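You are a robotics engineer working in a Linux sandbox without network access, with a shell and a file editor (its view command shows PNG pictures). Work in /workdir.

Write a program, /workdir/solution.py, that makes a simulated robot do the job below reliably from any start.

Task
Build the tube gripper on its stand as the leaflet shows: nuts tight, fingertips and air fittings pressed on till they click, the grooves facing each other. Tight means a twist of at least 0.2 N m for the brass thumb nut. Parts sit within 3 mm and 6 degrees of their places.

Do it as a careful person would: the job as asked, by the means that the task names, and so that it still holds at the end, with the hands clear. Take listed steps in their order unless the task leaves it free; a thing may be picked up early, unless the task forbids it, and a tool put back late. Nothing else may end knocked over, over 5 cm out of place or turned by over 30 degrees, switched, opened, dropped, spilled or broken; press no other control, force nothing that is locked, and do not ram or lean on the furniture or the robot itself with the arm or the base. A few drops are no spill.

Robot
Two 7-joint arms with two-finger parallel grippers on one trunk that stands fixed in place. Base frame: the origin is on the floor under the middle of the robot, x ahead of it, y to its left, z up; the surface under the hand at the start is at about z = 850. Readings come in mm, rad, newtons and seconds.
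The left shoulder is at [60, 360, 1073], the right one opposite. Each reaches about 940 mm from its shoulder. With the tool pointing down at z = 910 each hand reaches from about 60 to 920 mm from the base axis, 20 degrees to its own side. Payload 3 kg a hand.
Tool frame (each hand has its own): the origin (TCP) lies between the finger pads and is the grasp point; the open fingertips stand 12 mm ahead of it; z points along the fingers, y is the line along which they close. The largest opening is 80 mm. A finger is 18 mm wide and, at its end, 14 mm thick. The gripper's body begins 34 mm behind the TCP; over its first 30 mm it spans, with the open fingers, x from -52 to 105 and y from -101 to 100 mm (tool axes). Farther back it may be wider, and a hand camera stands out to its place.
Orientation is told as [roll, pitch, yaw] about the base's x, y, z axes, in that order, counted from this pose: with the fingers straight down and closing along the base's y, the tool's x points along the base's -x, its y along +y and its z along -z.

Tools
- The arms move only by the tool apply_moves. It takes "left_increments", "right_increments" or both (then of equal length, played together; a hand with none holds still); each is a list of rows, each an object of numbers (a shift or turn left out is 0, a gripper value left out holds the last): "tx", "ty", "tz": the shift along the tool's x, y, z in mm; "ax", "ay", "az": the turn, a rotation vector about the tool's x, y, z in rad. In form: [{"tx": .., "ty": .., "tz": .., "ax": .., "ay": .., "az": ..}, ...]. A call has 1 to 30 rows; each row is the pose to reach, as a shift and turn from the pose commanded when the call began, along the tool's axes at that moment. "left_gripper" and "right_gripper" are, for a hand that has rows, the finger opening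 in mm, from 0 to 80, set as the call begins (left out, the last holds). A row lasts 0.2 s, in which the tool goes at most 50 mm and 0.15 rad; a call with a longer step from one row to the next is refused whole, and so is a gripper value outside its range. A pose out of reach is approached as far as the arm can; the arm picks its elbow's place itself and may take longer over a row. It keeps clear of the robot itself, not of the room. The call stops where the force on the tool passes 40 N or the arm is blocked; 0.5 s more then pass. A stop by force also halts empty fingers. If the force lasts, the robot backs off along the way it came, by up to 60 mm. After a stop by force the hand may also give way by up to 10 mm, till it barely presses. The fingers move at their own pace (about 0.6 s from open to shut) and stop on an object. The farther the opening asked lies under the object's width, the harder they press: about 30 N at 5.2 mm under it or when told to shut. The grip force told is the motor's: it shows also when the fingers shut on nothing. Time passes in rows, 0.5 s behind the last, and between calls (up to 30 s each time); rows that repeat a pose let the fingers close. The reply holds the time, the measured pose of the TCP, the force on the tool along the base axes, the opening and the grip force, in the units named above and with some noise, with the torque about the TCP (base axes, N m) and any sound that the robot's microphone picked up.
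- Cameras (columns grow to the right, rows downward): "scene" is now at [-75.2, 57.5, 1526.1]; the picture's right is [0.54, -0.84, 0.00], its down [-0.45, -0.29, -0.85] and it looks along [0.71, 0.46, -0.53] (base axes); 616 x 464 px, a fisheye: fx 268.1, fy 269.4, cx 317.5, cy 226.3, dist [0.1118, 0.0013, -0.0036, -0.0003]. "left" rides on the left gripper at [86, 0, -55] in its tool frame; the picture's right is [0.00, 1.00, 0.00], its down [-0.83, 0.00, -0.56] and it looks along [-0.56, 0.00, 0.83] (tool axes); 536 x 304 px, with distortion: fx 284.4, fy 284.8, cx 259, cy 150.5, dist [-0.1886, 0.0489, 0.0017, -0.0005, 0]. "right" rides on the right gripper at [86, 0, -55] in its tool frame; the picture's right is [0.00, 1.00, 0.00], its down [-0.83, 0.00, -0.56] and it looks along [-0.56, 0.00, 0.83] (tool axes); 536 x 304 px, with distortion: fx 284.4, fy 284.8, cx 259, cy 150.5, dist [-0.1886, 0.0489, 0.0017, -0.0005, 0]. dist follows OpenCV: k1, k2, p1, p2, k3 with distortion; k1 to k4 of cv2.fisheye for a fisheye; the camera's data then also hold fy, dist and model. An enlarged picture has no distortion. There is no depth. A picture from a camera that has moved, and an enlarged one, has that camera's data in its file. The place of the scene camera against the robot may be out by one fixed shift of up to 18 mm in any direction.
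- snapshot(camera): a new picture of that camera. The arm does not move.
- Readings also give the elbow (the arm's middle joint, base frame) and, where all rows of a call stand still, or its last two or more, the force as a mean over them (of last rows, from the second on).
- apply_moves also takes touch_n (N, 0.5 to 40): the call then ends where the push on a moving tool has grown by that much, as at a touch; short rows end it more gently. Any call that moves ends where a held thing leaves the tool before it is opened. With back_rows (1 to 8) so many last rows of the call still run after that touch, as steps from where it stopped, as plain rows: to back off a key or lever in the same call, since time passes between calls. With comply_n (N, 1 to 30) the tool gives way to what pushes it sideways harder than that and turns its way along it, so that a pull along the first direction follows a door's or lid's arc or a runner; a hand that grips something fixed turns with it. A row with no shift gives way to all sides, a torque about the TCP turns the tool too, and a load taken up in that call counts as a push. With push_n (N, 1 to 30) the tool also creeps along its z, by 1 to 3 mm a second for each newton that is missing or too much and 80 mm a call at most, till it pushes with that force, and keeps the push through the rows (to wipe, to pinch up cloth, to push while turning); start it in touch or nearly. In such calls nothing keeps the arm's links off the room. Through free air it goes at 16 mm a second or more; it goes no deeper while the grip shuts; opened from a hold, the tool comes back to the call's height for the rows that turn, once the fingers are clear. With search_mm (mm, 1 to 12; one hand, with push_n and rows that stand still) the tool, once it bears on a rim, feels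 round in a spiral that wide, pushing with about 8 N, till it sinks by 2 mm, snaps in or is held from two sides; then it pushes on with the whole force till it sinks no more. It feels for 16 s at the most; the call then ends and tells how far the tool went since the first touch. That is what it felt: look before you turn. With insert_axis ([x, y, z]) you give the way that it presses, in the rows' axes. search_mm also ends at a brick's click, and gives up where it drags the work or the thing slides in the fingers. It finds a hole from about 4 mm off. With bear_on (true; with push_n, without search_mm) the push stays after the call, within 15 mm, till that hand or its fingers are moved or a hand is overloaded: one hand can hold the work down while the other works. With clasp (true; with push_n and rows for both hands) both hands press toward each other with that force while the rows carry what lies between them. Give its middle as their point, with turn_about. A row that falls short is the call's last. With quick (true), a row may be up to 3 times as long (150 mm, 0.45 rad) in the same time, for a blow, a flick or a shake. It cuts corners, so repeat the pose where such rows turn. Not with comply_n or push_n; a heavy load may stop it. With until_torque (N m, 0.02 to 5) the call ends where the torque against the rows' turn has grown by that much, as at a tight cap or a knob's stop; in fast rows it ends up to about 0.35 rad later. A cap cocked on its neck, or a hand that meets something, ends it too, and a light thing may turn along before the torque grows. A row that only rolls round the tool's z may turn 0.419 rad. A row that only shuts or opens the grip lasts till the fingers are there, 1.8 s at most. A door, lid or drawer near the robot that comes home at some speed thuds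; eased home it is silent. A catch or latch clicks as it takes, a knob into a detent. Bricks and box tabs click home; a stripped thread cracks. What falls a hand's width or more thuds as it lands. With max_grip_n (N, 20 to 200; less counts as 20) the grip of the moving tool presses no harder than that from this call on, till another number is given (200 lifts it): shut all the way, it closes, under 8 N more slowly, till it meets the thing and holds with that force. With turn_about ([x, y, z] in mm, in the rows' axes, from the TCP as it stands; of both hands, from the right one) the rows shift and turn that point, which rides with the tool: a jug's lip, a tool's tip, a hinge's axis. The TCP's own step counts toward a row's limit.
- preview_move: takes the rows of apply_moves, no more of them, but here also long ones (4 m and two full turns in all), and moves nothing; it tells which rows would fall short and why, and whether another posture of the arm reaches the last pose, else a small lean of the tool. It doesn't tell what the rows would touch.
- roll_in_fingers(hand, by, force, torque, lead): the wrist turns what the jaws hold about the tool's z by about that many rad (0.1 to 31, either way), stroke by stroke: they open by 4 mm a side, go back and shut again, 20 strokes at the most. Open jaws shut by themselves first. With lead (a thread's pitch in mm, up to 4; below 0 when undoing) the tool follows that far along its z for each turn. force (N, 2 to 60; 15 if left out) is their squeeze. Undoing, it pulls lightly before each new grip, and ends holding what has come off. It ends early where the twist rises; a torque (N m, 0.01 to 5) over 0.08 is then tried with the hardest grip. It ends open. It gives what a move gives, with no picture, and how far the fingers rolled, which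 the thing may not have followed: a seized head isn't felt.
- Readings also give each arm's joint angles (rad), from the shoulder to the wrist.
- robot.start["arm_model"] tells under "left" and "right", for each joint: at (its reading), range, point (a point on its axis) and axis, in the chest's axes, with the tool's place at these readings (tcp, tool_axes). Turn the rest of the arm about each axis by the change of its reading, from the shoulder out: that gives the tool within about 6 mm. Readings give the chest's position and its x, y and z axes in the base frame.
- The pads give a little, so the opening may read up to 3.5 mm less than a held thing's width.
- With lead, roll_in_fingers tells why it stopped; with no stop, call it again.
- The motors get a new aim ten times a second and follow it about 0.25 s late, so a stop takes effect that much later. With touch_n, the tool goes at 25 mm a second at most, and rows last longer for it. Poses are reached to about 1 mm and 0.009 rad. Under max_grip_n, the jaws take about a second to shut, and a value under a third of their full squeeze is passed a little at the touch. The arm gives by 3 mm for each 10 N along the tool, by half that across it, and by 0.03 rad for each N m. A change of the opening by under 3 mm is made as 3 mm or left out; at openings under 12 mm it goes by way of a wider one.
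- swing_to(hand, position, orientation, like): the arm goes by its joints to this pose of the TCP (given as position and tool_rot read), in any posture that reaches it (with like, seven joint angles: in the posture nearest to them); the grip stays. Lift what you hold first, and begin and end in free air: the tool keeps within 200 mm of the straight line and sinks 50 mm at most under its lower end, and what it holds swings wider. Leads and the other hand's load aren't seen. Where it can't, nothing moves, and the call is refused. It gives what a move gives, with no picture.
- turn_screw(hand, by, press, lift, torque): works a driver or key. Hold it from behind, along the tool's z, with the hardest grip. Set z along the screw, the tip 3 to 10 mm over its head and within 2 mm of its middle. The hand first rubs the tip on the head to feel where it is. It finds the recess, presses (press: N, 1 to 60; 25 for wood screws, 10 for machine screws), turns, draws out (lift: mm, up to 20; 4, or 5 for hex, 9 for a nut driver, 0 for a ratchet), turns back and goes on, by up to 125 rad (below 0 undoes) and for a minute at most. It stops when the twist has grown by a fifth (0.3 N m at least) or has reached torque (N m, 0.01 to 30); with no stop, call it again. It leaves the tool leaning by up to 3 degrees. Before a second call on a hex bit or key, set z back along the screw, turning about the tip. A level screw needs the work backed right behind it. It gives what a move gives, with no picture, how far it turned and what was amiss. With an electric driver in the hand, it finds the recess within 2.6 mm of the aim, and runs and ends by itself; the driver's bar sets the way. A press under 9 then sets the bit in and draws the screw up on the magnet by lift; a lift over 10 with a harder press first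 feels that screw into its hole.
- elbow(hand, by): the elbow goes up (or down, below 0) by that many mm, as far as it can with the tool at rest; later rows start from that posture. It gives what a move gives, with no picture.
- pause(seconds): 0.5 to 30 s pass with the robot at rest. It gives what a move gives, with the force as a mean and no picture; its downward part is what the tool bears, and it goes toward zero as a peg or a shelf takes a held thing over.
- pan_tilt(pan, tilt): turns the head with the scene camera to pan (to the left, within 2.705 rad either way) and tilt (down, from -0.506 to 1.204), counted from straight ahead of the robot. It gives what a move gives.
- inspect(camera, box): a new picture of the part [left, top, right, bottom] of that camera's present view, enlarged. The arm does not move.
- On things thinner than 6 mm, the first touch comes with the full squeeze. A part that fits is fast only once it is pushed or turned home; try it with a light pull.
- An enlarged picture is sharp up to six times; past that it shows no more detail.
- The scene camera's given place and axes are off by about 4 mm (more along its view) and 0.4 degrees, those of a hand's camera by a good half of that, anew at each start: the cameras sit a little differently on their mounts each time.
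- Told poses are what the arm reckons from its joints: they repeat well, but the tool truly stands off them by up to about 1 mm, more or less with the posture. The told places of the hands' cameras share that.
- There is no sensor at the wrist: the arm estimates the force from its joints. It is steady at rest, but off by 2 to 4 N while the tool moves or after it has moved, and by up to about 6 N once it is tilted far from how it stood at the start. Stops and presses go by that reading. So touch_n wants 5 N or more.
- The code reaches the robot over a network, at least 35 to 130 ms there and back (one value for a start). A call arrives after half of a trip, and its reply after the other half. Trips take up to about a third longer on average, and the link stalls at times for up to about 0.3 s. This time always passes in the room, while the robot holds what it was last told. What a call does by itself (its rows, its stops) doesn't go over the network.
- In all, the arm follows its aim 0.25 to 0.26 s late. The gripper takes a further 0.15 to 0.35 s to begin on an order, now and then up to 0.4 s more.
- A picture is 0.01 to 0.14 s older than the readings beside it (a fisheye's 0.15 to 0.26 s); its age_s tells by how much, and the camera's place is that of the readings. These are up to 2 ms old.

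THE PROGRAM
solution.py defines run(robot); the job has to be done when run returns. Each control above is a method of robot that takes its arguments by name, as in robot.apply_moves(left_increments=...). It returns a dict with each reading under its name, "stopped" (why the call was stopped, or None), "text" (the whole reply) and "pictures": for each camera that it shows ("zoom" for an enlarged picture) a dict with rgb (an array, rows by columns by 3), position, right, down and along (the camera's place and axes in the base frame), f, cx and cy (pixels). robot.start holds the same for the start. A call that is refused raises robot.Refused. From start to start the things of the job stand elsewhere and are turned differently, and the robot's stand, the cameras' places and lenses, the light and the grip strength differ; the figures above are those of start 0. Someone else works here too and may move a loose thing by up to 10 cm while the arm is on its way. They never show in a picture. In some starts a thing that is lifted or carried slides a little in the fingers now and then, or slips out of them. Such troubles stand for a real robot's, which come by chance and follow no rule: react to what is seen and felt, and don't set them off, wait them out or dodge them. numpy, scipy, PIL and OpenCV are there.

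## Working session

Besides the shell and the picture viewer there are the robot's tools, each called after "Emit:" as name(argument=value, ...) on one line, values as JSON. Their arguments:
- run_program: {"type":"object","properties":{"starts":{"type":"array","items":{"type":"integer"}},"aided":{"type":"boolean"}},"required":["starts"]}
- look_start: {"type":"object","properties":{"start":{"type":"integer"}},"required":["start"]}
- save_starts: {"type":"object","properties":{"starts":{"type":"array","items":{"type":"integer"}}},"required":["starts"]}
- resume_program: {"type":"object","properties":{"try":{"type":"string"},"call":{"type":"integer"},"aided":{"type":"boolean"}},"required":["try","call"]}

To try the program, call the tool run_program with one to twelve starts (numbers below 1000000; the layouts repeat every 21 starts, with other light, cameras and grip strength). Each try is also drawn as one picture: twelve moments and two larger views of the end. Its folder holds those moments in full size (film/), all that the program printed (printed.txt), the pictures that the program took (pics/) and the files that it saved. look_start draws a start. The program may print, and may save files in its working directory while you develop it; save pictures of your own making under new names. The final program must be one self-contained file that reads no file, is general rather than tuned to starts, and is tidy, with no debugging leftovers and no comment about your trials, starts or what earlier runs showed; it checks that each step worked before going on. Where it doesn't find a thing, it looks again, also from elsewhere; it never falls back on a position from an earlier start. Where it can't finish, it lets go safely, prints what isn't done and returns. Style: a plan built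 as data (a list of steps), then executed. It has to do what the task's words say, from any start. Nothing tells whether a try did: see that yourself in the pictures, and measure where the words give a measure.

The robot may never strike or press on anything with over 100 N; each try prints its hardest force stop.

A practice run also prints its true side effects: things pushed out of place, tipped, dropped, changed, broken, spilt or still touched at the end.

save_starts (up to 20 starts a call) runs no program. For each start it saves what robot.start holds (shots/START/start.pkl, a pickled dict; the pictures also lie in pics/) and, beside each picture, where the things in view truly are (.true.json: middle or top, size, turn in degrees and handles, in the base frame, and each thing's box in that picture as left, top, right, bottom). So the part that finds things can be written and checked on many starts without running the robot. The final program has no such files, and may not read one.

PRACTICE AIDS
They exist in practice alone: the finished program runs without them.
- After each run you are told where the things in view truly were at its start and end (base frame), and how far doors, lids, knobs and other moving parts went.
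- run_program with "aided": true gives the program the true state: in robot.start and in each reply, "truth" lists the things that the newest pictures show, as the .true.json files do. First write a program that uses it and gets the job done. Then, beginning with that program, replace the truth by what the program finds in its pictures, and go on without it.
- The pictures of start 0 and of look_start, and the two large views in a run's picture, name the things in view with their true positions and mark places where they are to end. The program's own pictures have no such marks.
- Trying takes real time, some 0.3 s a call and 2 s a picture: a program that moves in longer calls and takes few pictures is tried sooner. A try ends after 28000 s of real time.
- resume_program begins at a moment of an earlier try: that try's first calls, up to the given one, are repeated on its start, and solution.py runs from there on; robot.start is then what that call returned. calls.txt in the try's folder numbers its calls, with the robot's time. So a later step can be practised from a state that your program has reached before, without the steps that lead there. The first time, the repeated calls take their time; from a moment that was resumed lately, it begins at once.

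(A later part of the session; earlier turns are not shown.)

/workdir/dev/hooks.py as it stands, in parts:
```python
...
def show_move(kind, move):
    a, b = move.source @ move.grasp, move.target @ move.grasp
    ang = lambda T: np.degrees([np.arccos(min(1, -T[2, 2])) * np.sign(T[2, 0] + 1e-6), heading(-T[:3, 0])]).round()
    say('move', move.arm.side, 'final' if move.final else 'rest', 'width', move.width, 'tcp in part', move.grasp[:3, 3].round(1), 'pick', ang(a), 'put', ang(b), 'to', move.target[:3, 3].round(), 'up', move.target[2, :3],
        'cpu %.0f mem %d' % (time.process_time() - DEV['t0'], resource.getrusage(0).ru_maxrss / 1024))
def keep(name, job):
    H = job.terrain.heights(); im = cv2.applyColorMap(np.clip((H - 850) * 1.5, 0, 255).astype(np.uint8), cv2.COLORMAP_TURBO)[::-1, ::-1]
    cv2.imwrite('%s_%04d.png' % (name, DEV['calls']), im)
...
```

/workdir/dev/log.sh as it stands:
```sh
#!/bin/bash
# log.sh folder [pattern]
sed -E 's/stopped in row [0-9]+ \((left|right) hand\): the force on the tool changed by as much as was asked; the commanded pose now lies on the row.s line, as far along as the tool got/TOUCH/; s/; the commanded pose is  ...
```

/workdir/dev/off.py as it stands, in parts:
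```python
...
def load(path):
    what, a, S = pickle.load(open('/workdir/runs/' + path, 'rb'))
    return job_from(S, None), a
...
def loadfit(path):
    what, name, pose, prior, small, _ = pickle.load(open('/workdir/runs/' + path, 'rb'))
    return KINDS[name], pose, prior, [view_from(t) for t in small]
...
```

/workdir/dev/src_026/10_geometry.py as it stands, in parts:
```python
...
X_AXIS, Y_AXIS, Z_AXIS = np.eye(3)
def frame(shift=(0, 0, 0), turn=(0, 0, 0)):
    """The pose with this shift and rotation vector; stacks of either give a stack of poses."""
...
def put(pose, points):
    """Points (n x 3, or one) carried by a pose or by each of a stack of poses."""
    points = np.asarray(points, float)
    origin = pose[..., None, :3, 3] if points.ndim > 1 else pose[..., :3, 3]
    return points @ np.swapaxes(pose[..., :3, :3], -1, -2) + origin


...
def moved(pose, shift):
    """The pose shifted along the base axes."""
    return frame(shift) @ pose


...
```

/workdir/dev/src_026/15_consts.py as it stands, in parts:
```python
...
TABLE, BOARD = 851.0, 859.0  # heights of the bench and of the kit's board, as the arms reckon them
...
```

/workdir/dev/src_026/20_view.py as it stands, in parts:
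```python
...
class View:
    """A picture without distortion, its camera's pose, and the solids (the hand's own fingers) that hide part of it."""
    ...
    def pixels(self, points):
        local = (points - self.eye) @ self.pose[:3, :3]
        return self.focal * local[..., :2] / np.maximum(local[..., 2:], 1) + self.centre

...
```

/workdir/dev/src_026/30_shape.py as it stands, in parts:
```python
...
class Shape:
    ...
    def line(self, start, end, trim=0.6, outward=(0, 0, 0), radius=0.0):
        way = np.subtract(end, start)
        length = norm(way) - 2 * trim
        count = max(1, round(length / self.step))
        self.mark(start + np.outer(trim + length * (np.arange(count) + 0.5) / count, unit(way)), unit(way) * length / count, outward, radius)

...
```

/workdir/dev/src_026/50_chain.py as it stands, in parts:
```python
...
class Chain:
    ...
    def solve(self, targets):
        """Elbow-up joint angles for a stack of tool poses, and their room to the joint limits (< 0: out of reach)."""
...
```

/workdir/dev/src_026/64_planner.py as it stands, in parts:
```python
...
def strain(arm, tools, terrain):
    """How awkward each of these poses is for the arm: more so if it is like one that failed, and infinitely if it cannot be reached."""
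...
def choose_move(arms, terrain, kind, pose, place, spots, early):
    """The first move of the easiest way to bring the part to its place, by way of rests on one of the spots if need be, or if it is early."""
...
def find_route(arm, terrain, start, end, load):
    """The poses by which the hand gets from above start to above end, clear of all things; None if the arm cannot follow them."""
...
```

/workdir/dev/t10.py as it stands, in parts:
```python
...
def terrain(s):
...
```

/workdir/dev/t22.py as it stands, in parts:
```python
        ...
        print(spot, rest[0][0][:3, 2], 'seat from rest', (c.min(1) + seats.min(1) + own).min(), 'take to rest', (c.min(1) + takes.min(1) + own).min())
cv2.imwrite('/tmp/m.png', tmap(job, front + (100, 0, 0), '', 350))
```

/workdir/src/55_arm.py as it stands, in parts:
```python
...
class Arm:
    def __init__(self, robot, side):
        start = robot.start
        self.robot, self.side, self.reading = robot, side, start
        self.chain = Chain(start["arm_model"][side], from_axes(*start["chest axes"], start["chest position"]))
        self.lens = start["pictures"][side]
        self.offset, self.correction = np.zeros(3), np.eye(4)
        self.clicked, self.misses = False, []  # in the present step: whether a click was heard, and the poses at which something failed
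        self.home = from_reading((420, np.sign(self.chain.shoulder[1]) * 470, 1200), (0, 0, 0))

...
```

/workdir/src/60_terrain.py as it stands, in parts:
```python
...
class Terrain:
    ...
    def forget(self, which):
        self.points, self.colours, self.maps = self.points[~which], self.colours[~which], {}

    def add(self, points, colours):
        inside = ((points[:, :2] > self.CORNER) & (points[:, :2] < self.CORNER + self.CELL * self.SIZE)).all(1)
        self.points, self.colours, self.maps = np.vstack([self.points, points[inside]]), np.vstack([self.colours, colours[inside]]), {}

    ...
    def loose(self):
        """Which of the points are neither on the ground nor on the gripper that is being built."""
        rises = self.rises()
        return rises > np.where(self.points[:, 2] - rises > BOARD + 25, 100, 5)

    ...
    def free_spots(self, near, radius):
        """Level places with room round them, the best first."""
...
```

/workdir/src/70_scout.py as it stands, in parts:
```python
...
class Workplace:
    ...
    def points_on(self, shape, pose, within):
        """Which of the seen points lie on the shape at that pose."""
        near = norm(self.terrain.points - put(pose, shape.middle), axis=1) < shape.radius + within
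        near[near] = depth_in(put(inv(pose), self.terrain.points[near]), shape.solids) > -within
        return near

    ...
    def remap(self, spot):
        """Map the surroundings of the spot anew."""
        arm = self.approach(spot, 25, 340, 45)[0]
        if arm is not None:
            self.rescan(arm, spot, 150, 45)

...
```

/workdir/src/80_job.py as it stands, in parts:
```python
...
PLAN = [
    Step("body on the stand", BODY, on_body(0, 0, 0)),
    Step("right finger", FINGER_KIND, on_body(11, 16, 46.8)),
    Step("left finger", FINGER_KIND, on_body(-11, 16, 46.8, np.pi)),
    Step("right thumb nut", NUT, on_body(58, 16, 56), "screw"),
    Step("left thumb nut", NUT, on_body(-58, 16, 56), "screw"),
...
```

```bash
cd /workdir; grep -l "ASTRAY" runs/0{2,1}*/log.txt | while read f; do echo "$f: $(grep -c ASTRAY $f) astray, thuds $(grep -c thud $f)"; done
```

```text
runs/021_start1/log.txt: 1 astray, thuds 0
runs/021_start2/log.txt: 2 astray, thuds 0
runs/021_start3/log.txt: 8 astray, thuds 2
runs/021_start4/log.txt: 5 astray, thuds 2
runs/021_start5/log.txt: 2 astray, thuds 0
runs/021_start6/log.txt: 1 astray, thuds 0
runs/021_start8/log.txt: 1 astray, thuds 0
runs/022_start6/log.txt: 1 astray, thuds 0
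runs/023_start1/log.txt: 1 astray, thuds 0
runs/023_start3/log.txt: 2 astray, thuds 0
runs/023_start5/log.txt: 1 astray, thuds 0
runs/023_start7/log.txt: 2 astray, thuds 0
runs/023_start9/log.txt: 1 astray, thuds 0
runs/024_start0/log.txt: 1 astray, thuds 0
runs/024_start15/log.txt: 1 astray, thuds 0
runs/025_start0/log.txt: 6 astray, thuds 0
runs/025_start10/log.txt: 3 astray, thuds 0
runs/025_start16/log.txt: 3 astray, thuds 0
runs/025_start17/log.txt: 1 astray, thuds 1
runs/026_start18/log.txt: 1 astray, thuds 0
runs/026_start19/log.txt: 2 astray, thuds 0
runs/026_start2/log.txt: 1 astray, thuds 0
runs/026_start4/log.txt: 1 astray, thuds 0
runs/026_start6/log.txt: 2 astray, thuds 0
runs/027_start22/log.txt: 5 astray, thuds 2
runs/027_start28/log.txt: 1 astray, thuds 0
runs/027_start31/log.txt: 2 astray, thuds 0
runs/027_start39/log.txt: 8 astray, thuds 0
runs/028_start21/log.txt: 4 astray, thuds 3
runs/028_start24/log.txt: 2 astray, thuds 0
runs/028_start26/log.txt: 1 astray, thuds 0grep: runs/01*/log.txt: No such file or directory
```

```bash
cd /workdir; cat src/32_models.py | sed -n 1,104p; cat shots/0/*.true.json 2>/dev/null | head -c 1500
```

```text
def board_shape():
    shape = Shape(10)
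    shape.block((-125, 125), (-310, 310), (-8, 0))
    shape.step = 3
    shape.block((-79, -48.5), (-282, -122), (0, 12), corner=2)
    for y, radius in ((-135, 4.3), (-179, 4.3), (-223, 6.3), (-267, 6.3)):
        shape.ring(-64, y, 12, radius)
    return shape


def stand_shape():
    shape = Shape(4)
    shape.block((-95, 95), (-57.5, 57.5), (0, 16.5), fillet=2.5, corner=2.5)
    shape.step = 1.5
    for x, radius in ((-42, 4), (42, 6)):
        shape.rod(x, 12.5, (16.5, 28.3), radius)
        shape.ring(x, 12.5, 30, radius - 1.5)
    return shape


def body_shape():
    shape = Shape(4)
    shape.block((-72, 72), (-38, 38), (0, 19), corner=4, bottom=True)
    shape.block((-72, 72), (-5, 37.5), (19, 39.3), fillet=1.2, corner=1.2)
    for side in (-1, 1):
        shape.step = 3
        shape.block((8.2 * side, 68.1 * side), (5.05, 26.95), (41, 46.8))
        shape.step = 1.8
        shape.rod(58 * side, 16, (46.8, 66), 3)
        shape.ring(58 * side, 16, 67, 1.95)
        shape.rod(32 * side, 16, (46.8, 52.8), 2)
        shape.ring(18 * side, -26, 19, 4.1)
        shape.ring(54 * side, -26, 19, 6.15)
    shape.paints.append(("dark", np.array(list(product((-66, -36, 0, 36, 66), (-30, -18), (19,))))))
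    return shape


def finger_shape():
    shape = Shape(2)
    shape.block((0, 56), (-9.05, 9.05), (0, 9), corner=2, bottom=True)
    shape.block((0, 10), (-8.9, 8.9), (9, 42.2), fillet=0.6, corner=0.6)
    shape.block((2.5, 7.5), (-5, 5), (42.2, 52.8))
    shape.block((3.7, 6.3), (-3.8, 3.8), (52.8, 54))
    for (x, radius), z in product(((21, 2.2), (47, 3.2)), (0, 9)):
        shape.ring(x, 0, z, radius)
    return shape


def tip_shape():
    shape = Shape(1.5)
    outline = [(9.6, -10), (-9.6, -10), (-9.6, -6), (-3.8, 0), (-9.6, 6), (-9.6, 10), (9.6, 10)]
    shape.rim(outline, 0)
    shape.rim(outline, 22)
    shape.rim([(0.2, -5.2), (5.6, -5.2), (5.6, 5.2), (0.2, 5.2)], 0)
    for corner in outline:
        shape.line((*corner, 0), (*corner, 22))
    for side in (-1, 1):
        shape.solid([(x, side * y, z) for x, y in ((9.6, -1), (9.6, 10), (-9.6, 10), (-9.6, 6), (-2.8, -1)) for z in (0, 22)])
    shape.paints.append(("orange", np.array([(4, 10, 11), (4, -10, 11), (9.6, 0, 11), (-9.6, 8, 11), (-9.6, -8, 11), (4, 0, 22), (-3, 7, 0), (-3, -7, 0)])))
    return shape


def nut_shape():
    shape = Shape(1.5)
    shape.rod(0, 0, (4, 16), 12.6, rims=(0, 1))
    shape.rod(0, 0, (0, 4), 7, rims=(0,))
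    shape.ring(0, 0, 16, 3.2)
    shape.ring(0, 0, 0, 3.2)
    shape.paints.append(("yellow", np.vstack([radius * circle(8) + (0, 0, z) for radius, z in ((9.5, 4), (12.6, 10), (9.5, 16))])))
    return shape


def fitting_shape():
    shape = Shape(1.2)
    shape.rod(0, 0, (1.2, 10), 4, colour="yellow")
    shape.ring(0, 0, 0, 3.1)
    shape.solid(np.vstack([3 * circle(6) + (0, 0, z) for z in (0, 1.2)]))
    shape.rod(0, 0, (10, 23.6), 7, rims=(0, 1))
    shape.rod(0, 0, (24, 28), 6.2, rims=(1,), colour="blue")
    shape.paints.append(("blue", 5 * circle(8) + (0, 0, 28)))
    return shape


def sensor_shape():
    shape = Shape(1.5)
    shape.rod(0, 0, (1.2, 22), 6, rims=(0,))
    shape.ring(0, 0, 5.2, 6)
    shape.solid(np.vstack([4.8 * circle(12) + (0, 0, z) for z in (0, 1.2)]))
    shape.rod(0, 0, (22, 37), 6.85, rims=(0,), colour="yellow")
    shape.rod(0, 0, (38, 43), 4, rims=(1,), colour="yellow")
    return shape


def pads_shape(gap):
    """The hand's own pads and fingers, in the tool's frame."""
    shape = Shape(1)
    for side in (-1, 1):
        face, inner, seam, back = (side * (gap / 2 + depth) for depth in (0.5, 3, 9.0, 14))
        shape.solid(list(product((-9, 9), (face, back), (-6, 9.1))))
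        shape.solid([(x, side * (gap / 2 + y), z) for x in (-10.5, 10.5) for y, z in ((10, -7), (15, -7), (25, -23), (25, -34), (12, -34))])
        shape.line((9, seam, -6), (9, seam, 9.1), 1.5)
        for x, z in ((9, 9.1), (9, -6), (-9, -6)):
            shape.line((x, inner, z), (x, seam, z))
    return shape
```

View /workdir/runs/028_start21/terrain_0648.png

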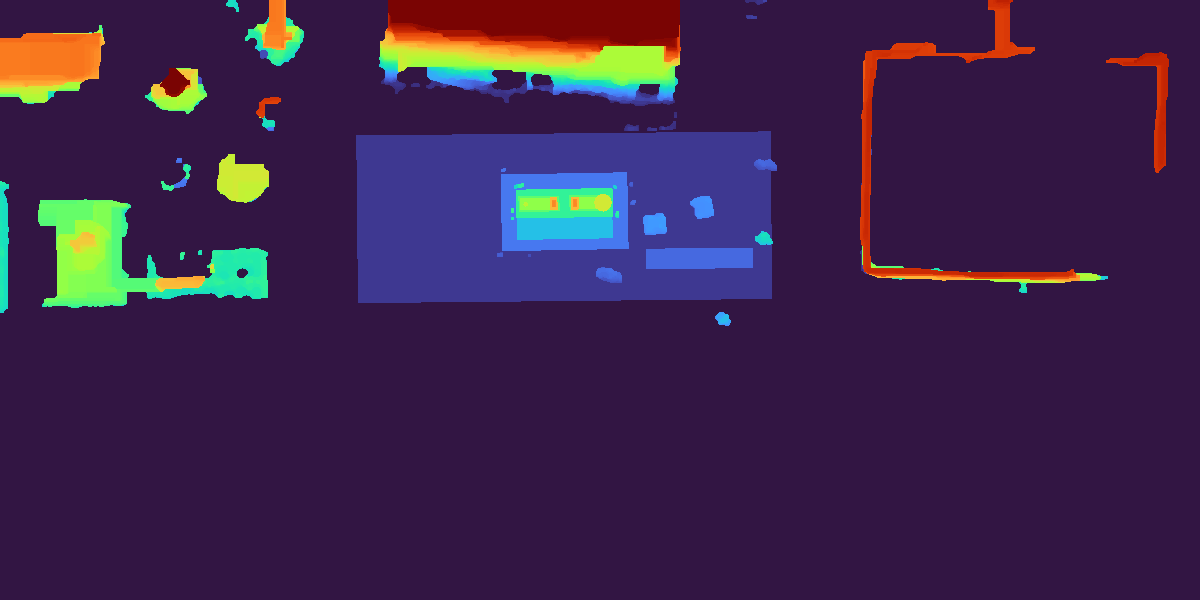

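```bash
cd /workdir; ls shots | tr '\n' ' '; ls shots/1 shots/1/pics; python - <<'E'
import json,glob
f=sorted(glob.glob('shots/1/pics/*scene.true.json'))
print(open(f[0]).read()[:1500])
E
ls runs/028_start21/pics | head -12; cat dev/off.py | head -40
```

```text
0 1 10 11 12 13 14 15 16 17 18 19 2 3 4 5 6 7 8 9 shots/1:
pics
start.pkl

shots/1/pics:
000_left.json
000_left.png
000_left.true.json
000_right.json
000_right.png
000_right.true.json
000_scene.json
000_scene.png
000_scene.true.json
{"time_s": 0.0, "things": [{"name": "service stand", "centre": [664.0, 109.0, 873.0], "size": [190.0, 115.0, 30.0], "yaw": -91.0, "tilt": 0, "foot_top_z": [858.0, 888.0], "box": [239, 220, 294, 247]}, {"name": "gripper body", "centre": [738.0, 354.0, 891.0], "size": [144.0, 76.0, 67.0], "yaw": -148.0, "tilt": 0, "foot_top_z": [858.0, 925.0], "box": [190, 203, 221, 240]}, {"name": "gripper finger", "centre": [588.0, 243.0, 885.0], "size": [56.0, 18.0, 54.0], "yaw": 40.0, "tilt": 0, "foot_top_z": [858.0, 912.0], "box": [221, 244, 233, 258]}, {"name": "jaw sensor", "centre": [551.0, -133.0, 879.0], "size": [14.0, 14.0, 43.0], "yaw": -109.0, "tilt": 0, "foot_top_z": [858.0, 901.0]}, {"name": "gripper finger", "centre": [493.0, 350.0, 859.0], "size": [56.0, 18.0, 54.0], "yaw": 111.0, "tilt": 90, "foot_top_z": [850.0, 868.0], "box": [182, 264, 201, 279]}, {"name": "jaw sensor", "centre": [538.0, 69.0, 879.0], "size": [14.0, 14.0, 43.0], "yaw": -136.0, "tilt": 0, "foot_top_z": [858.0, 901.0]}, {"name": "grooved fingertip", "centre": [757.0, 89.0, 869.0], "size": [19.0, 20.0, 22.0], "yaw": 102.0, "tilt": 0, "foot_top_z": [858.0, 880.0], "box": [270, 212, 276, 220]}, {"name": "brass thumb nut", "centre": [640.0, -73.0, 866.0], "size": [26.0, 26.0, 16.0], "yaw": -81.0, "tilt": 0, "foot_top_z":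 [858.0, 874.0], "box": [314, 231, 321, 238]}, {"name": "air fitting", "centre": [595.0, -250.0, 857.0], "size": [14.0, 14.0, 28.0], "yaw": 160.0, "tilt": 91, "foot_top_z": [850.0, 864.0]}, {"name
000_left.json
000_left.png
000_right.json
000_right.png
000_scene.json
000_scene.png
007_zoom.json
007_zoom.png
008_zoom.json
008_zoom.png
011_zoom.json
011_zoom.png
import sys, pickle, numpy as np
OFFLINE = True
exec(compile(open('/workdir/solution.py').read(), 'solution.py', 'exec'))
def load(path):
    what, a, S = pickle.load(open('/workdir/runs/' + path, 'rb'))
    return job_from(S, None), a
KINDS = {k.name: k for k in (BODY, FINGER_KIND, NUT, TIP, FITTING, SENSOR)}
def loadfit(path):
    what, name, pose, prior, small, _ = pickle.load(open('/workdir/runs/' + path, 'rb'))
    return KINDS[name], pose, prior, [view_from(t) for t in small]
def pr(kind, f, tag=''):
    print(tag, 'share %.2f score %.0f col %.2f' % (f.share, f.score, f.colour), put(f.pose, kind.shape.middle).round(1), f.pose[2, :3], 'low %.1f' % put(f.pose, kind.shape.corners)[:, 2].min(), 'yaw %.1f' % np.degrees(heading(f.pose[:3, 0])))
def why(job, step, pose):
    kind = step.kind; G, W, D = kind.grasps; place = job.work @ step.place
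    for name, poses, lean, skew in (('take', kind.alike(pose), STEEPEST, .5), ('seat', moved(kind.alike(place), kind.proud * Z_AXIS), kind.lean, .05)):
        c = hand_costs(job.arms, job.terrain, kind, poses, lean, skew)
        for arm, ca in zip(job.arms, c):
            i, j = np.nonzero(np.isfinite(ca)); T = poses[i] @ G[j]
            ang = sorted({(int(round(np.degrees(heading(-t[:3, 0])) / 15) * 15), int(round(np.degrees(np.arccos(min(1, -t[2, 2])) * np.sign(t[2, 0] + 1e-6)) / 5) * 5)) for t in T})
            by = {}
            for h, s in ang: by.setdefault(h, []).append(s)
            print(name, arm.side, len(i), 'min %.1f' % ca.min(), {h: (s[0], s[-1]) for h, s in by.items()} if len(by) < 12 else 'many')
def plan(job, step, pose, early=False):
    spots = job.terrain.free_spots(put(job.board, (-205, 0, 0)) * (1, 0, 1), step.kind.shape.radius)
    m = choose_move(job.arms, job.terrain, step.kind, pose, job.work @ step.place, islice(spots, 3), early)
    print('none') if m is None else show_move(step.kind, m)
    return m
def detail(job, step, pose, n=14, lean=1.3):
    kind = step.kind; G, W, D = kind.grasps; S = kind.alike(pose); t = job.terrain
    T = (S[:, None] @ G).reshape(-1, 4, 4); Wd = np.tile(W, len(S))
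    ok = (-T[:, 2, 2] > np.cos(lean)) & (np.abs(T[:, 2, 1]) < .5); T, Wd = T[ok], Wd[ok]
    f = np.concatenate([t.above(put(T[i:i+200], FINGERS + Wd[i:i+200, None, None] * SPREAD), TIGHT) - TIGHT / 2 for i in range(0, len(T), 200)])
    h = np.concatenate([t.above(put(T[i:i+200], HAND), TIGHT + 7) - (TIGHT + 7) / 2 for i in range(0, len(T), 200)])
    for arm in job.arms:
        keep = np.argsort(-np.minimum(f, h))[:600]
        ang, room = arm.chain.solve(T[keep]); wr = t.above(arm.chain.wrist(ang), 45)
        print(arm.side); c = 0; seen = set()
        for k, a, r, w in zip(keep, ang, room, wr):
            key = (int(round(np.degrees(heading(-T[k][:3, 0])))), int(round(np.degrees(np.arccos(min(1, -T[k][2, 2])) * np.sign(T[k][2, 0] + 1e-6)))))
            if r < 0 or key in seen: continue
```

```bash
cd /workdir/dev; cat > edge.py <<'E'
from off import *
import json, glob
from PIL import Image
ims=[]
for run in ['028_start21','027_start22','027_start23','028_start26','028_start30','028_start33']:
    j=json.load(open(f'/workdir/runs/{run}/pics/011_zoom.json')) if 0 else None
    fs=sorted(glob.glob(f'/workdir/runs/{run}/pics/*_zoom.json'))
    for f in fs[:9]:
        j=json.load(open(f))
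        if j['position'][2]>1450: break
    j['rgb']=np.array(Image.open(f[:-5]+'.png').convert('RGB'))
    v=View(j)
    X,Y=np.meshgrid(np.arange(1000,300,-2.),np.arange(700,-700,-2.),indexing='ij')
    P=np.stack([X,Y,X*0+850],-1)
    im=cv2.remap(v.image,v.pixels(P).astype(np.float32),None,cv2.INTER_LINEAR)
    for x in range(400,1000,100):
        cv2.line(im,(0,(1000-x)//2),(700,(1000-x)//2),(255,0,255),1); cv2.putText(im,str(x),(2,(1000-x)//2-2),0,.4,(255,255,0))
    ims.append(im)
cv2.imwrite('/tmp/m.png',np.vstack([np.hstack(ims[i:i+2]) for i in (0,2,4)])[...,::-1])
E
python edge.py
```

```text
(no output)
```

View /tmp/m.png

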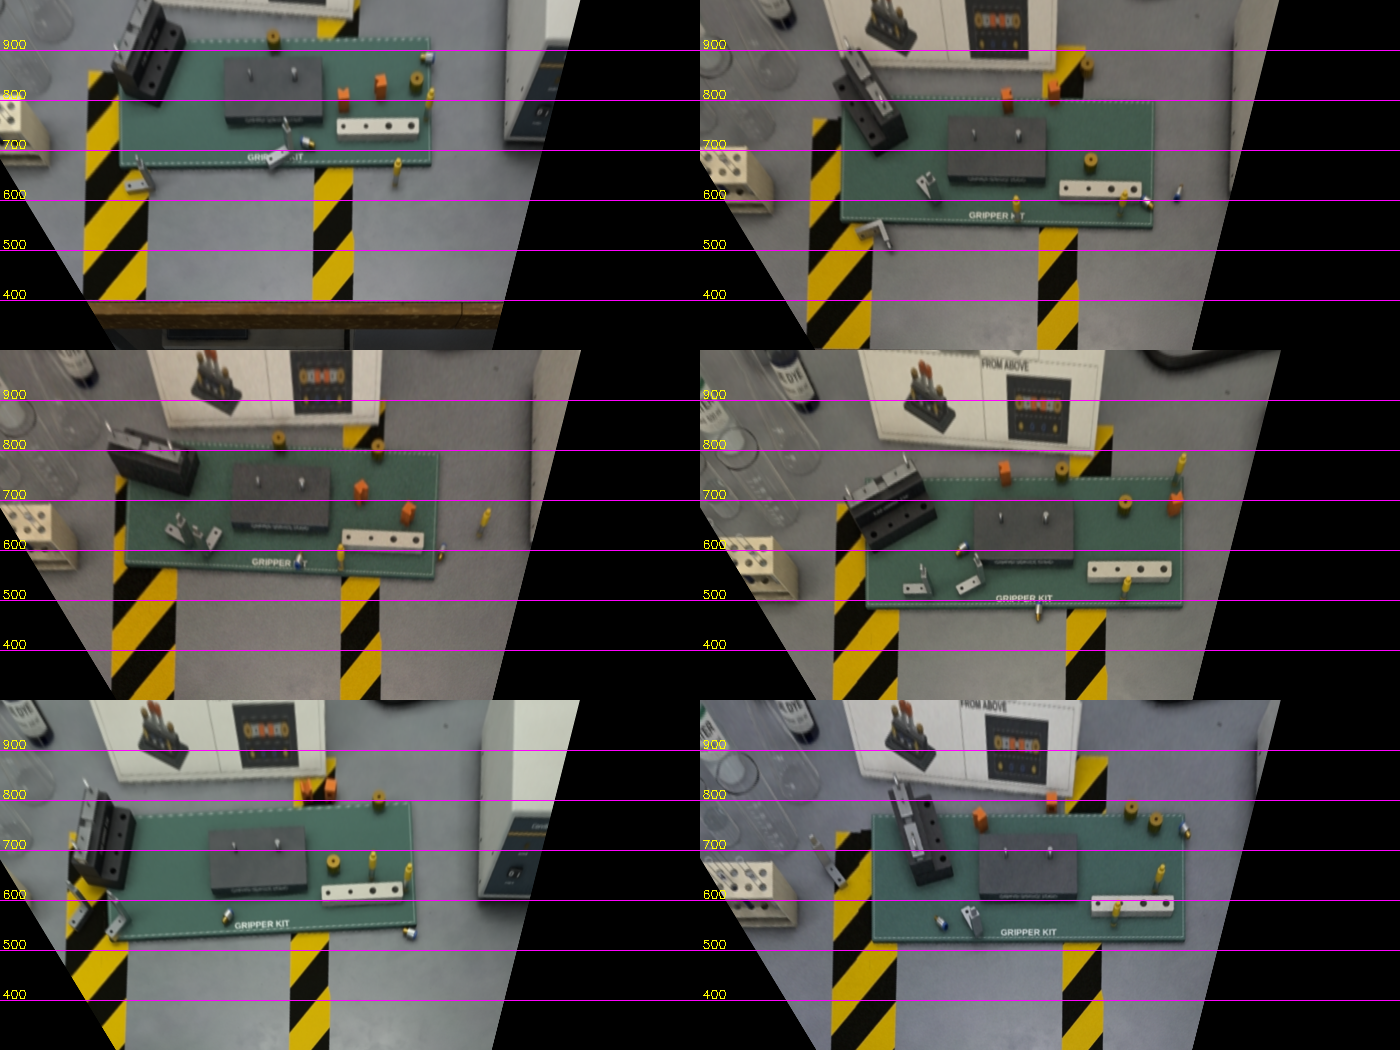

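```bash
cd /workdir/dev; ls ../runs/028_start21/state; cat > t30.py <<'E'
from off import *
job,a=load('028_start21/state/0494_step.pkl')
kind,pose,prior,views=loadfit('028_start21/fits/0513_pregrasp.pkl')
job.terrain.forget(job.points_on(kind.shape,pose,6))
m=choose_move(job.arms,job.terrain,kind,pose,job.work@PLAN[4].place,job.free_spots(kind),False)
show_move(kind,m)
load_=put(inv(m.grasp),kind.shape.points)
r=find_route(m.arm,job.terrain,m.source@m.grasp,moved(m.target@m.grasp,15*Z_AXIS),load_)
print(r[:,:3,3].round())
keep('/tmp/t',job)
P=job.terrain.points; l=job.terrain.loose()&(P[:,2]>930)&(np.abs(P[:,0]-720)<200)&(np.abs(P[:,1]+50)<220)
print(P[l][::max(1,l.sum()//30)].round())
E
python t30.py; cp /tmp/t_0000.png /tmp/m.png
```

```text
0089_step.pkl
0163_step.pkl
0193_over.pkl
0198_step.pkl
0288_over.pkl
0292_step.pkl
0319_over.pkl
0323_step.pkl
0357_over.pkl
0494_step.pkl
0772_stuck.pklTraceback (most recent call last):
  File "/workdir/dev/t30.py", line 6, in <module>
    show_move(kind,m)
    ~~~~~~~~~^^^^^^^^
  File "solution.py", line 1881, in show_move
AttributeError: 'NoneType' object has no attribute 'source'
cp: cannot stat '/tmp/t_0000.png': No such file or directory
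```

View /tmp/m.png

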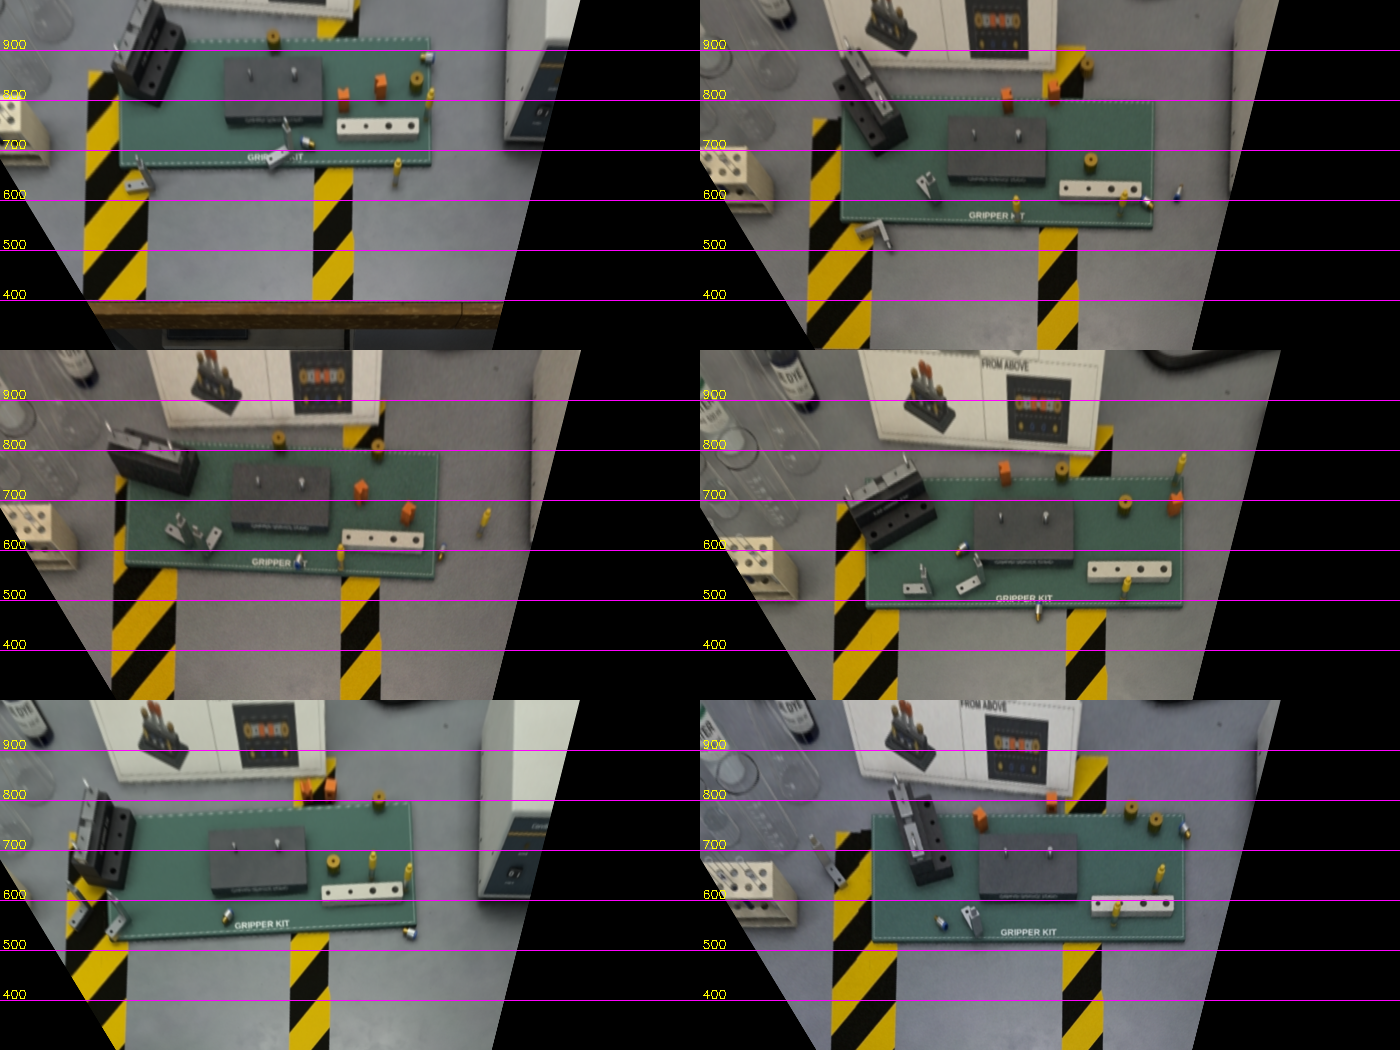

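```bash
cd /workdir/dev; cat > t30.py <<'E'
from off import *
job,a=load('028_start21/state/0494_step.pkl')
keep('/tmp/t',job)
P=job.terrain.points; l=job.terrain.loose()&(P[:,2]>900)&(np.abs(P[:,0]-720)<200)&(np.abs(P[:,1]+50)<220)
print(l.sum(),P[l][::max(1,l.sum()//30)].round())
E
python t30.py; cp /tmp/t_0000.png /tmp/m.png
```

```text
260 [[ 738. -148.  900.]
 [ 741. -150.  902.]
 [ 739. -153.  901.]
 [ 739. -147.  903.]
 [ 740. -150.  905.]
 [ 741. -150.  905.]
 [ 742. -149.  905.]
 [ 744. -148.  904.]
 [ 746. -147.  904.]
 [ 740. -150.  901.]
 [ 740. -149.  902.]
 [ 741. -147.  902.]
 [ 742. -147.  902.]
 [ 743. -147.  902.]
 [ 744. -150.  904.]
 [ 746. -147.  902.]
 [ 642. -116. 1031.]
 [ 642. -109. 1032.]
 [ 642. -115. 1031.]
 [ 738. -149.  901.]
 [ 739. -150.  903.]
 [ 738. -148.  905.]
 [ 740. -149.  905.]
 [ 741. -148.  905.]
 [ 741. -145.  905.]
 [ 742. -144.  904.]
 [ 744. -147.  905.]
 [ 745. -145.  902.]
 [ 747. -146.  901.]
 [ 748. -147.  901.]
 [ 746. -139.  901.]
 [ 739. -147.  901.]
 [ 743. -148.  901.]]
```

View /tmp/m.png

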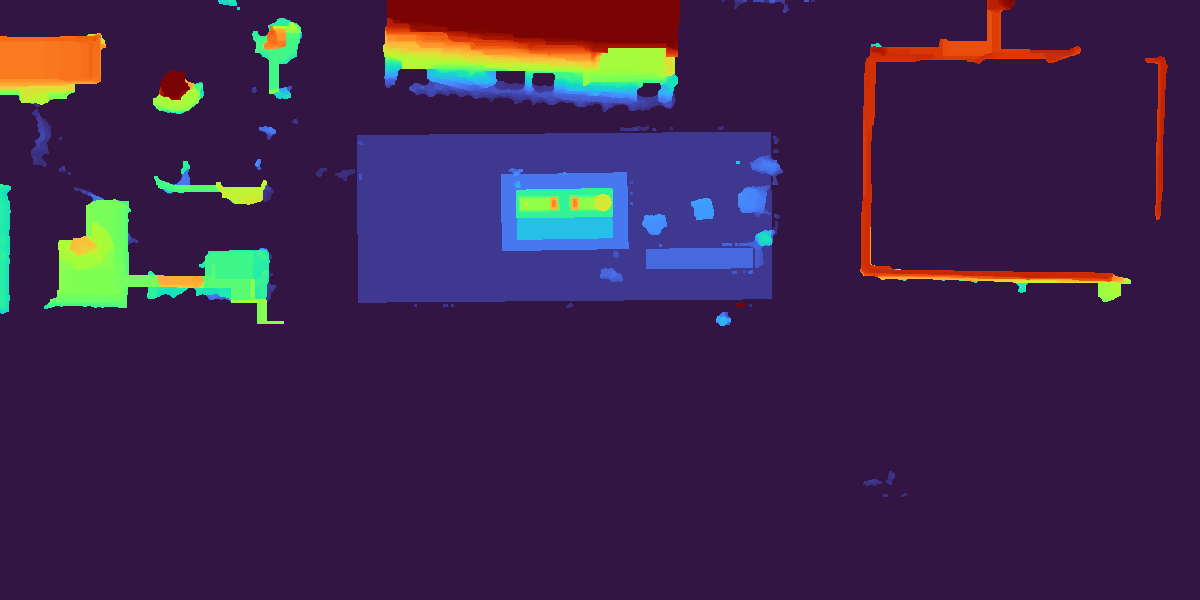

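```bash
cd /workdir/dev; cat > ghosts.py <<'E'
from off import *
import glob
from scipy.sparse.csgraph import connected_components
for run in sorted(glob.glob('/workdir/runs/02[678]_start*')):
    fs=sorted(glob.glob(run+'/state/*step.pkl'))
    seen=set()
    for f in (fs[0],fs[len(fs)//2],fs[-1]):
        job,a=load(f[len('/workdir/runs/'):])
        P=job.terrain.points; L=job.terrain.loose(); Q=P[L]
        vox,cnt=np.unique(np.round(Q/5),axis=0,return_counts=True); vox*=5
        t=cKDTree(vox); n,lab=connected_components(t.sparse_distance_matrix(t,21))
        out=[]
        for i in range(n):
            V=vox[lab==i]
            b=put(inv(job.board),V.mean(0))
            if V[:,2].max()>TABLE+66 and len(V)<40 and abs(b[1])<450 and b[0]<200:
                key=tuple(np.round(V.mean(0)/20))
                if key in seen: continue
                seen.add(key)
                out.append('(%d,%d) z%d-%d v%d n%d'%(b[0],b[1],V[:,2].min()-850,V[:,2].max()-850,len(V),cnt[lab==i].sum()))
        if out: print(run[-11:],f[-13:-9],'; '.join(out))
E
python ghosts.py
```

```text
026_start18 0091 (110,430) z90-95 v13 n78
026_start18 0455 (167,-164) z70-75 v2 n12
026_start18 1067 (102,423) z95-95 v10 n56
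026_start19 0090 (196,421) z35-80 v27 n63
/026_start6 1123 (31,-76) z85-95 v3 n4; (29,78) z90-95 v2 n3
027_start22 0090 (-132,-142) z180-180 v2 n41
027_start23 0090 (65,428) z95-100 v24 n127
027_start23 0590 (53,-75) z65-70 v7 n25
027_start23 0985 (19,-76) z100-100 v2 n3; (9,434) z30-95 v39 n113; (51,418) z95-100 v10 n71
027_start27 0087 (182,435) z140-150 v21 n36
027_start27 1299 (29,75) z95-100 v2 n2
027_start31 0558 (170,426) z145-145 v17 n79
027_start39 0460 (181,417) z50-70 v21 n41
028_start21 0089 (-154,439) z75-80 v10 n30; (-135,-261) z180-180 v3 n24
028_start21 0292 (192,435) z75-80 v8 n18
028_start34 0091 (146,427) z10-75 v39 n137
028_start34 0476 (174,428) z50-75 v10 n20
```

```bash
cd /workdir/dev; cat > t31.py <<'E'
from off import *
job,a=load('028_start21/state/0198_step.pkl')
kind,pose,prior,views=loadfit('028_start21/fits/0207_examine.pkl')
job.terrain.forget(job.points_on(kind.shape,pose,8))
pose=moved(pose,(851-put(pose,kind.shape.corners)[:,2].min())*Z_AXIS)
m=choose_move(job.arms,job.terrain,kind,pose,job.work@PLAN[1].place,job.free_spots(kind),False)
show_move(kind,m)
shape=kind.shape; held=inv(m.grasp); L=put(held,shape.points)
for s in (1,0,-1):
    b=moved(m.target@m.grasp@frame(s*0.8*shape.radius*Y_AXIS),(kind.entry+10)*Z_AXIS)
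    print(s,b[:3,3],strain(m.arm,b[None],job.terrain),m.arm.chain.solve(b[None]),find_route(m.arm,job.terrain,m.source@m.grasp,b,L) is not None)
E
python t31.py; cd ..;  W=200 dev/log.sh 028_start29 | awk '$1>=735 && $1<=790';  W=200 dev/log.sh 028_start24 | awk '$1>=235 && $1<=310'; W=200 dev/log.sh 028_start34 | awk '$1>=915 && $1<=960'
```

```text
   0     0s move left final width 18 tcp in part [ 5.  0. 32.] pick [  0. 100.] put [ -0. -89.] to [794. 141. 921.] up [0. 0. 1.] cpu 0 mem 125
1 [825.49 136.41 983.07] [inf] (array([[ 0.27,  1.09,  0.03,  0.62, -0.02,  1.47, -1.27]]), array([-1.])) False
0 [793.87 136.01 983.06] [0.12] (array([[ 0.27,  0.83,  0.04,  1.05, -0.03,  1.27, -1.25]]), array([0.43])) True
-1 [762.24 135.62 983.06] [0.12] (array([[ 0.27,  0.69,  0.05,  1.29, -0.04,  1.17, -1.23]]), array([0.67])) True
 735 1125s ===== left air fitting
 735 1125s likely air fitting [(0.63, [604.0, -95.0]), (0.63, [604.0, -95.0]), (0.31, [572.0, 26.0]), (0.25, [460.0, 128.0])]
 746 1142s examine right air fitting 0.73 score 38 col 0.81 at [604.4 -93.8 866.6] up [1. -0.01 -0.01] low 859.5
 746 1142s move right final width 14 tcp in part [9.7 0. 22.4] pick [-36. 163.] put [55. 164.] to [590. 228. 885.] up [-0. 0. 1.] cpu 134 mem 193
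 747 1148s HOP None [0.8 -0.57 -0.04] [-0. -0. -0.01] [-0.07 0.7 0.53 1.46 0.07 1.53 -2.42] [0.27 0.63 0.08 1.45 0.31 1.57 -2.58]
 747 1148s by way of home
 752 1163s HOP None [-0.4 -0.47 -1.54] [0. -0. -0.] [-0.08 0.66 0.54 1.43 0.08 1.61 -2.41] [0.26 0.6 0.08 1.41 0.31 1.65 -2.55]
 752 1163s by way of home
 752 1163s BLOCKED
 752 1163s likely air fitting [(0.25, [460.0, 128.0]), (0.22, [576.0, 30.0]), (0.13, [683.0, 568.0]), (0.12, [820.0, 163.0])]
 765 1186s examine left air fitting 0.29 score -12 col 0.02 at [478.6 124.2 856.9] up [0.98 0.15 0.13] low 849.5 UNSURE
 765 1186s likely air fitting [(0.22, [576.0, 30.0]), (0.13, [683.0, 568.0]), (0.12, [820.0, 163.0]), (0.07, [485.0, -29.0])]
 774 1199s examine left air fitting 0.30 score -11 col 0.06 at [579. 21.4 872.3] up [-0.05 0.14 0.99] low 858.1 UNSURE
 774 1199s likely air fitting [(0.67, [605.0, -95.0]), (0.66, [605.0, -95.0]), (0.14, [576.0, 34.0]), (0.13, [683.0, 568.0])]
 788 1226s examine right air fitting 0.75 score 41 col 0.81 at [604.2 -93.7 866.5] up [1. 0. -0.02] low 859.3
 788 1226s move right final width 14 tcp in part [8.5 0. 21.1] pick [-21. 163.] put [70. 164.] to [590. 228. 885.] up [-0. 0. 1.] cpu 150 mem 200
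 235 358s lower TOUCH [-0.09 0.08 0.74] [-1.0, -1.4, 1.2]
 238 361s work 0.68 score 150 at [683.7 138.3 900.2] up [0. 0. 1.] low 859.4 d [-0.08 -0.02 0.14] [-0. 0. 0.] deg
 238 361s seat finger 0.69 score 59 at [695.9 99.5 949. ] up [-0. -0. 1.] low 922.0 d [-0.17 0.05 0.11] [0. 0. 0.2] deg
 238 361s ===== left finger
 238 361s likely finger [(0.57, [547.0, 359.0]), (0.4, [1034.0, -178.0]), (0.37, [717.0, -189.0]), (0.37, [1024.0, -150.0])]
 247 382s examine left finger 0.77 score 124 at [553. 355. 885.7] up [0. -0. 1.] low 858.5
 247 382s move left final width 18 tcp in part [5. 0. 32.] pick [0. -92.] put [-0. -90.] to [696. 149. 922.] up [-0. -0. 1.] cpu 93 mem 178
 250 390s pregrasp finger 0.64 score 90 at [552.8 354.4 885.2] up [0. -0. 1.] low 858.1 d [-0.22 -0.6 -0.94] [-0. -0.1 0. ] deg
 255 397s descent None [-0.04 -0.12 -0.38] gap 17.6 18
 258 403s work 0.74 score 243 at [683.4 137.8 917.3] up [-0. 0. 1.] low 858.9 d [-0.26 -0.47 -0.35] [0. -0.1 -0.1] deg
 260 404s in hand finger 0.90 score 119 at [696.6 176.6 980.3] up [-0. -0. 1.] low 953.3 d [0.03 0. 0.02] [0.2 -0.2 -0.2] deg
 260 404s room 20.35
 264 411s lower TOUCH [0.21 -0.05 0.75] [-0.2, -1.3, -0.5]
 267 414s work 0.66 score 348 at [683.5 138. 916.9] up [-0. -0. 1.] low 858.6 d [0.12 0.2 -0.37] [0. 0.1 0.1] deg
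 267 414s seat finger 0.60 score 63 at [695.7 176.9 951.9] up [0.01 0.03 1. ] low 924.5 d [-0.44 0.17 3.75] [0.5 1.5 0.3] deg
 267 414s ASTRAY (array([696.31, 177.01, 948.92]),)
 270 419s work 0.66 score 304 at [684.1 138.5 916.9] up [0. 0. 1.] low 858.6 d [0.51 0.55 -0.05] [-0. -0. 0.2] deg
 270 419s seat finger 0.84 score 148 at [696.3 177.2 949. ] up [0.01 -0.01 1. ] low 921.7 d [-0.27 -0.09 0.88] [0.6 -0.4 0.6] deg
 270 419s ===== right thumb nut
 270 419s likely thumb nut [(0.82, [663.0, -115.0]), (0.82, [662.0, -114.0]), (0.75, [801.0, 261.0]), (0.74, [801.0, 261.0])]
 283 440s examine right thumb nut 0.76 score 51 col 0.84 at [662.4 -114.6 868.6] up [-0. -0. 1.] low 860.6
 283 440s move left final width 25.2 tcp in part [-0. 0. 14.] pick [-0. -40.] put [-0. -30.] to [697. 81. 930.] up [0. -0. 1.] cpu 97 mem 180
 290 460s pregrasp thumb nut 0.77 score 51 at [662.1 -114.7 866.9] up [-0. 0. 1.] low 858.8 d [-0.33 -0.06 -0.14] [0.2 -0.1 -0. ] deg
 295 466s descent None [-0.36 -0.4 -0.55] gap 24.8 25.2
 299 472s work 0.66 score 215 at [684.5 138.5 917.5] up [-0. -0. 1.] low 859.2 d [0.43 -0. 0.63] [0. 0. -0.7] deg
 301 474s in hand thumb nut 0.78 score 51 col 0.85 at [696.6 80.8 971.3] up [-0.01 0.01 1. ] low 963.2 d [0.13 -0.03 -0.61] [0.5 0.3 0. ] deg
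 301 474s room 0.56
 305 479s lower TOUCH [-0.3 -0.14 6.42] [1.6, -1.0, -0.6]
 308 482s work 0.68 score 205 at [684.1 138.3 917.6] up [0. -0. 1.] low 859.3 d [-0.4 -0.21 0.07] [-0. 0. -0.4] deg
 308 482s seat thumb nut 0.78 score 53 at [695.6 80.2 945.6] up [-0.01 0. 1. ] low 937.6 d [0.11 0.07 6.54] [0.4 -0.1 0. ] deg
 925 1518s examine right air fitting 0.92 score 58 col 0.81 at [549.1 -270.3 858. ] up [1. -0.01 -0.01] low 850.9
 925 1518s move right final width 14 tcp in part [-8.8 0. 24.8] pick [51. -148.] put [-40. -1.] to [645. 92. 885.] up [0. 0. 1.] cpu 155 mem 205
 929 1536s pregrasp air fitting 0.83 score 43 col 0.79 at [548.8 -270.1 857.5] up [-1. 0. -0.01] low 850.4 d [-0.36 0.21 -0.63] [0. -0. 0.] deg
 934 1543s descent None [0.81 -0.13 -0.04] gap 12.1 14
 934 1543s by way of home
 941 1562s work 0.77 score 534 at [674.4 74.1 923.6] up [0. -0. 1.] low 860.3 d [0.18 0.01 -0.11] [-0. 0. 0.1] deg
 943 1563s in hand air fitting 0.88 score 40 col 0.86 at [645.6 91.7 919.7] up [-0.01 -0.01 1. ] low 905.7 d [0.09 -0.47 -0.17] [-0.4 0.1 0. ] deg
 943 1563s room -0.66
 947 1570s lower TOUCH [0.61 -0.28 1.38] [-1.1, 0.7, 1.6]
 957 1590s touch right TOUCH [-0.33 0.14 -1.67] slant 11.46 heading 180.0 -0.1
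 958 1592s push [0. 0.1 0. ] [-1.3, -1.3, 2.9] None
 959 1593s push [0.1 0.3 -0.1] [-1.7, -2.0, 6.4] None
 960 1594s push [0.2 0.5 -0.1] [-2.3, -2.9, 9.8] None
```

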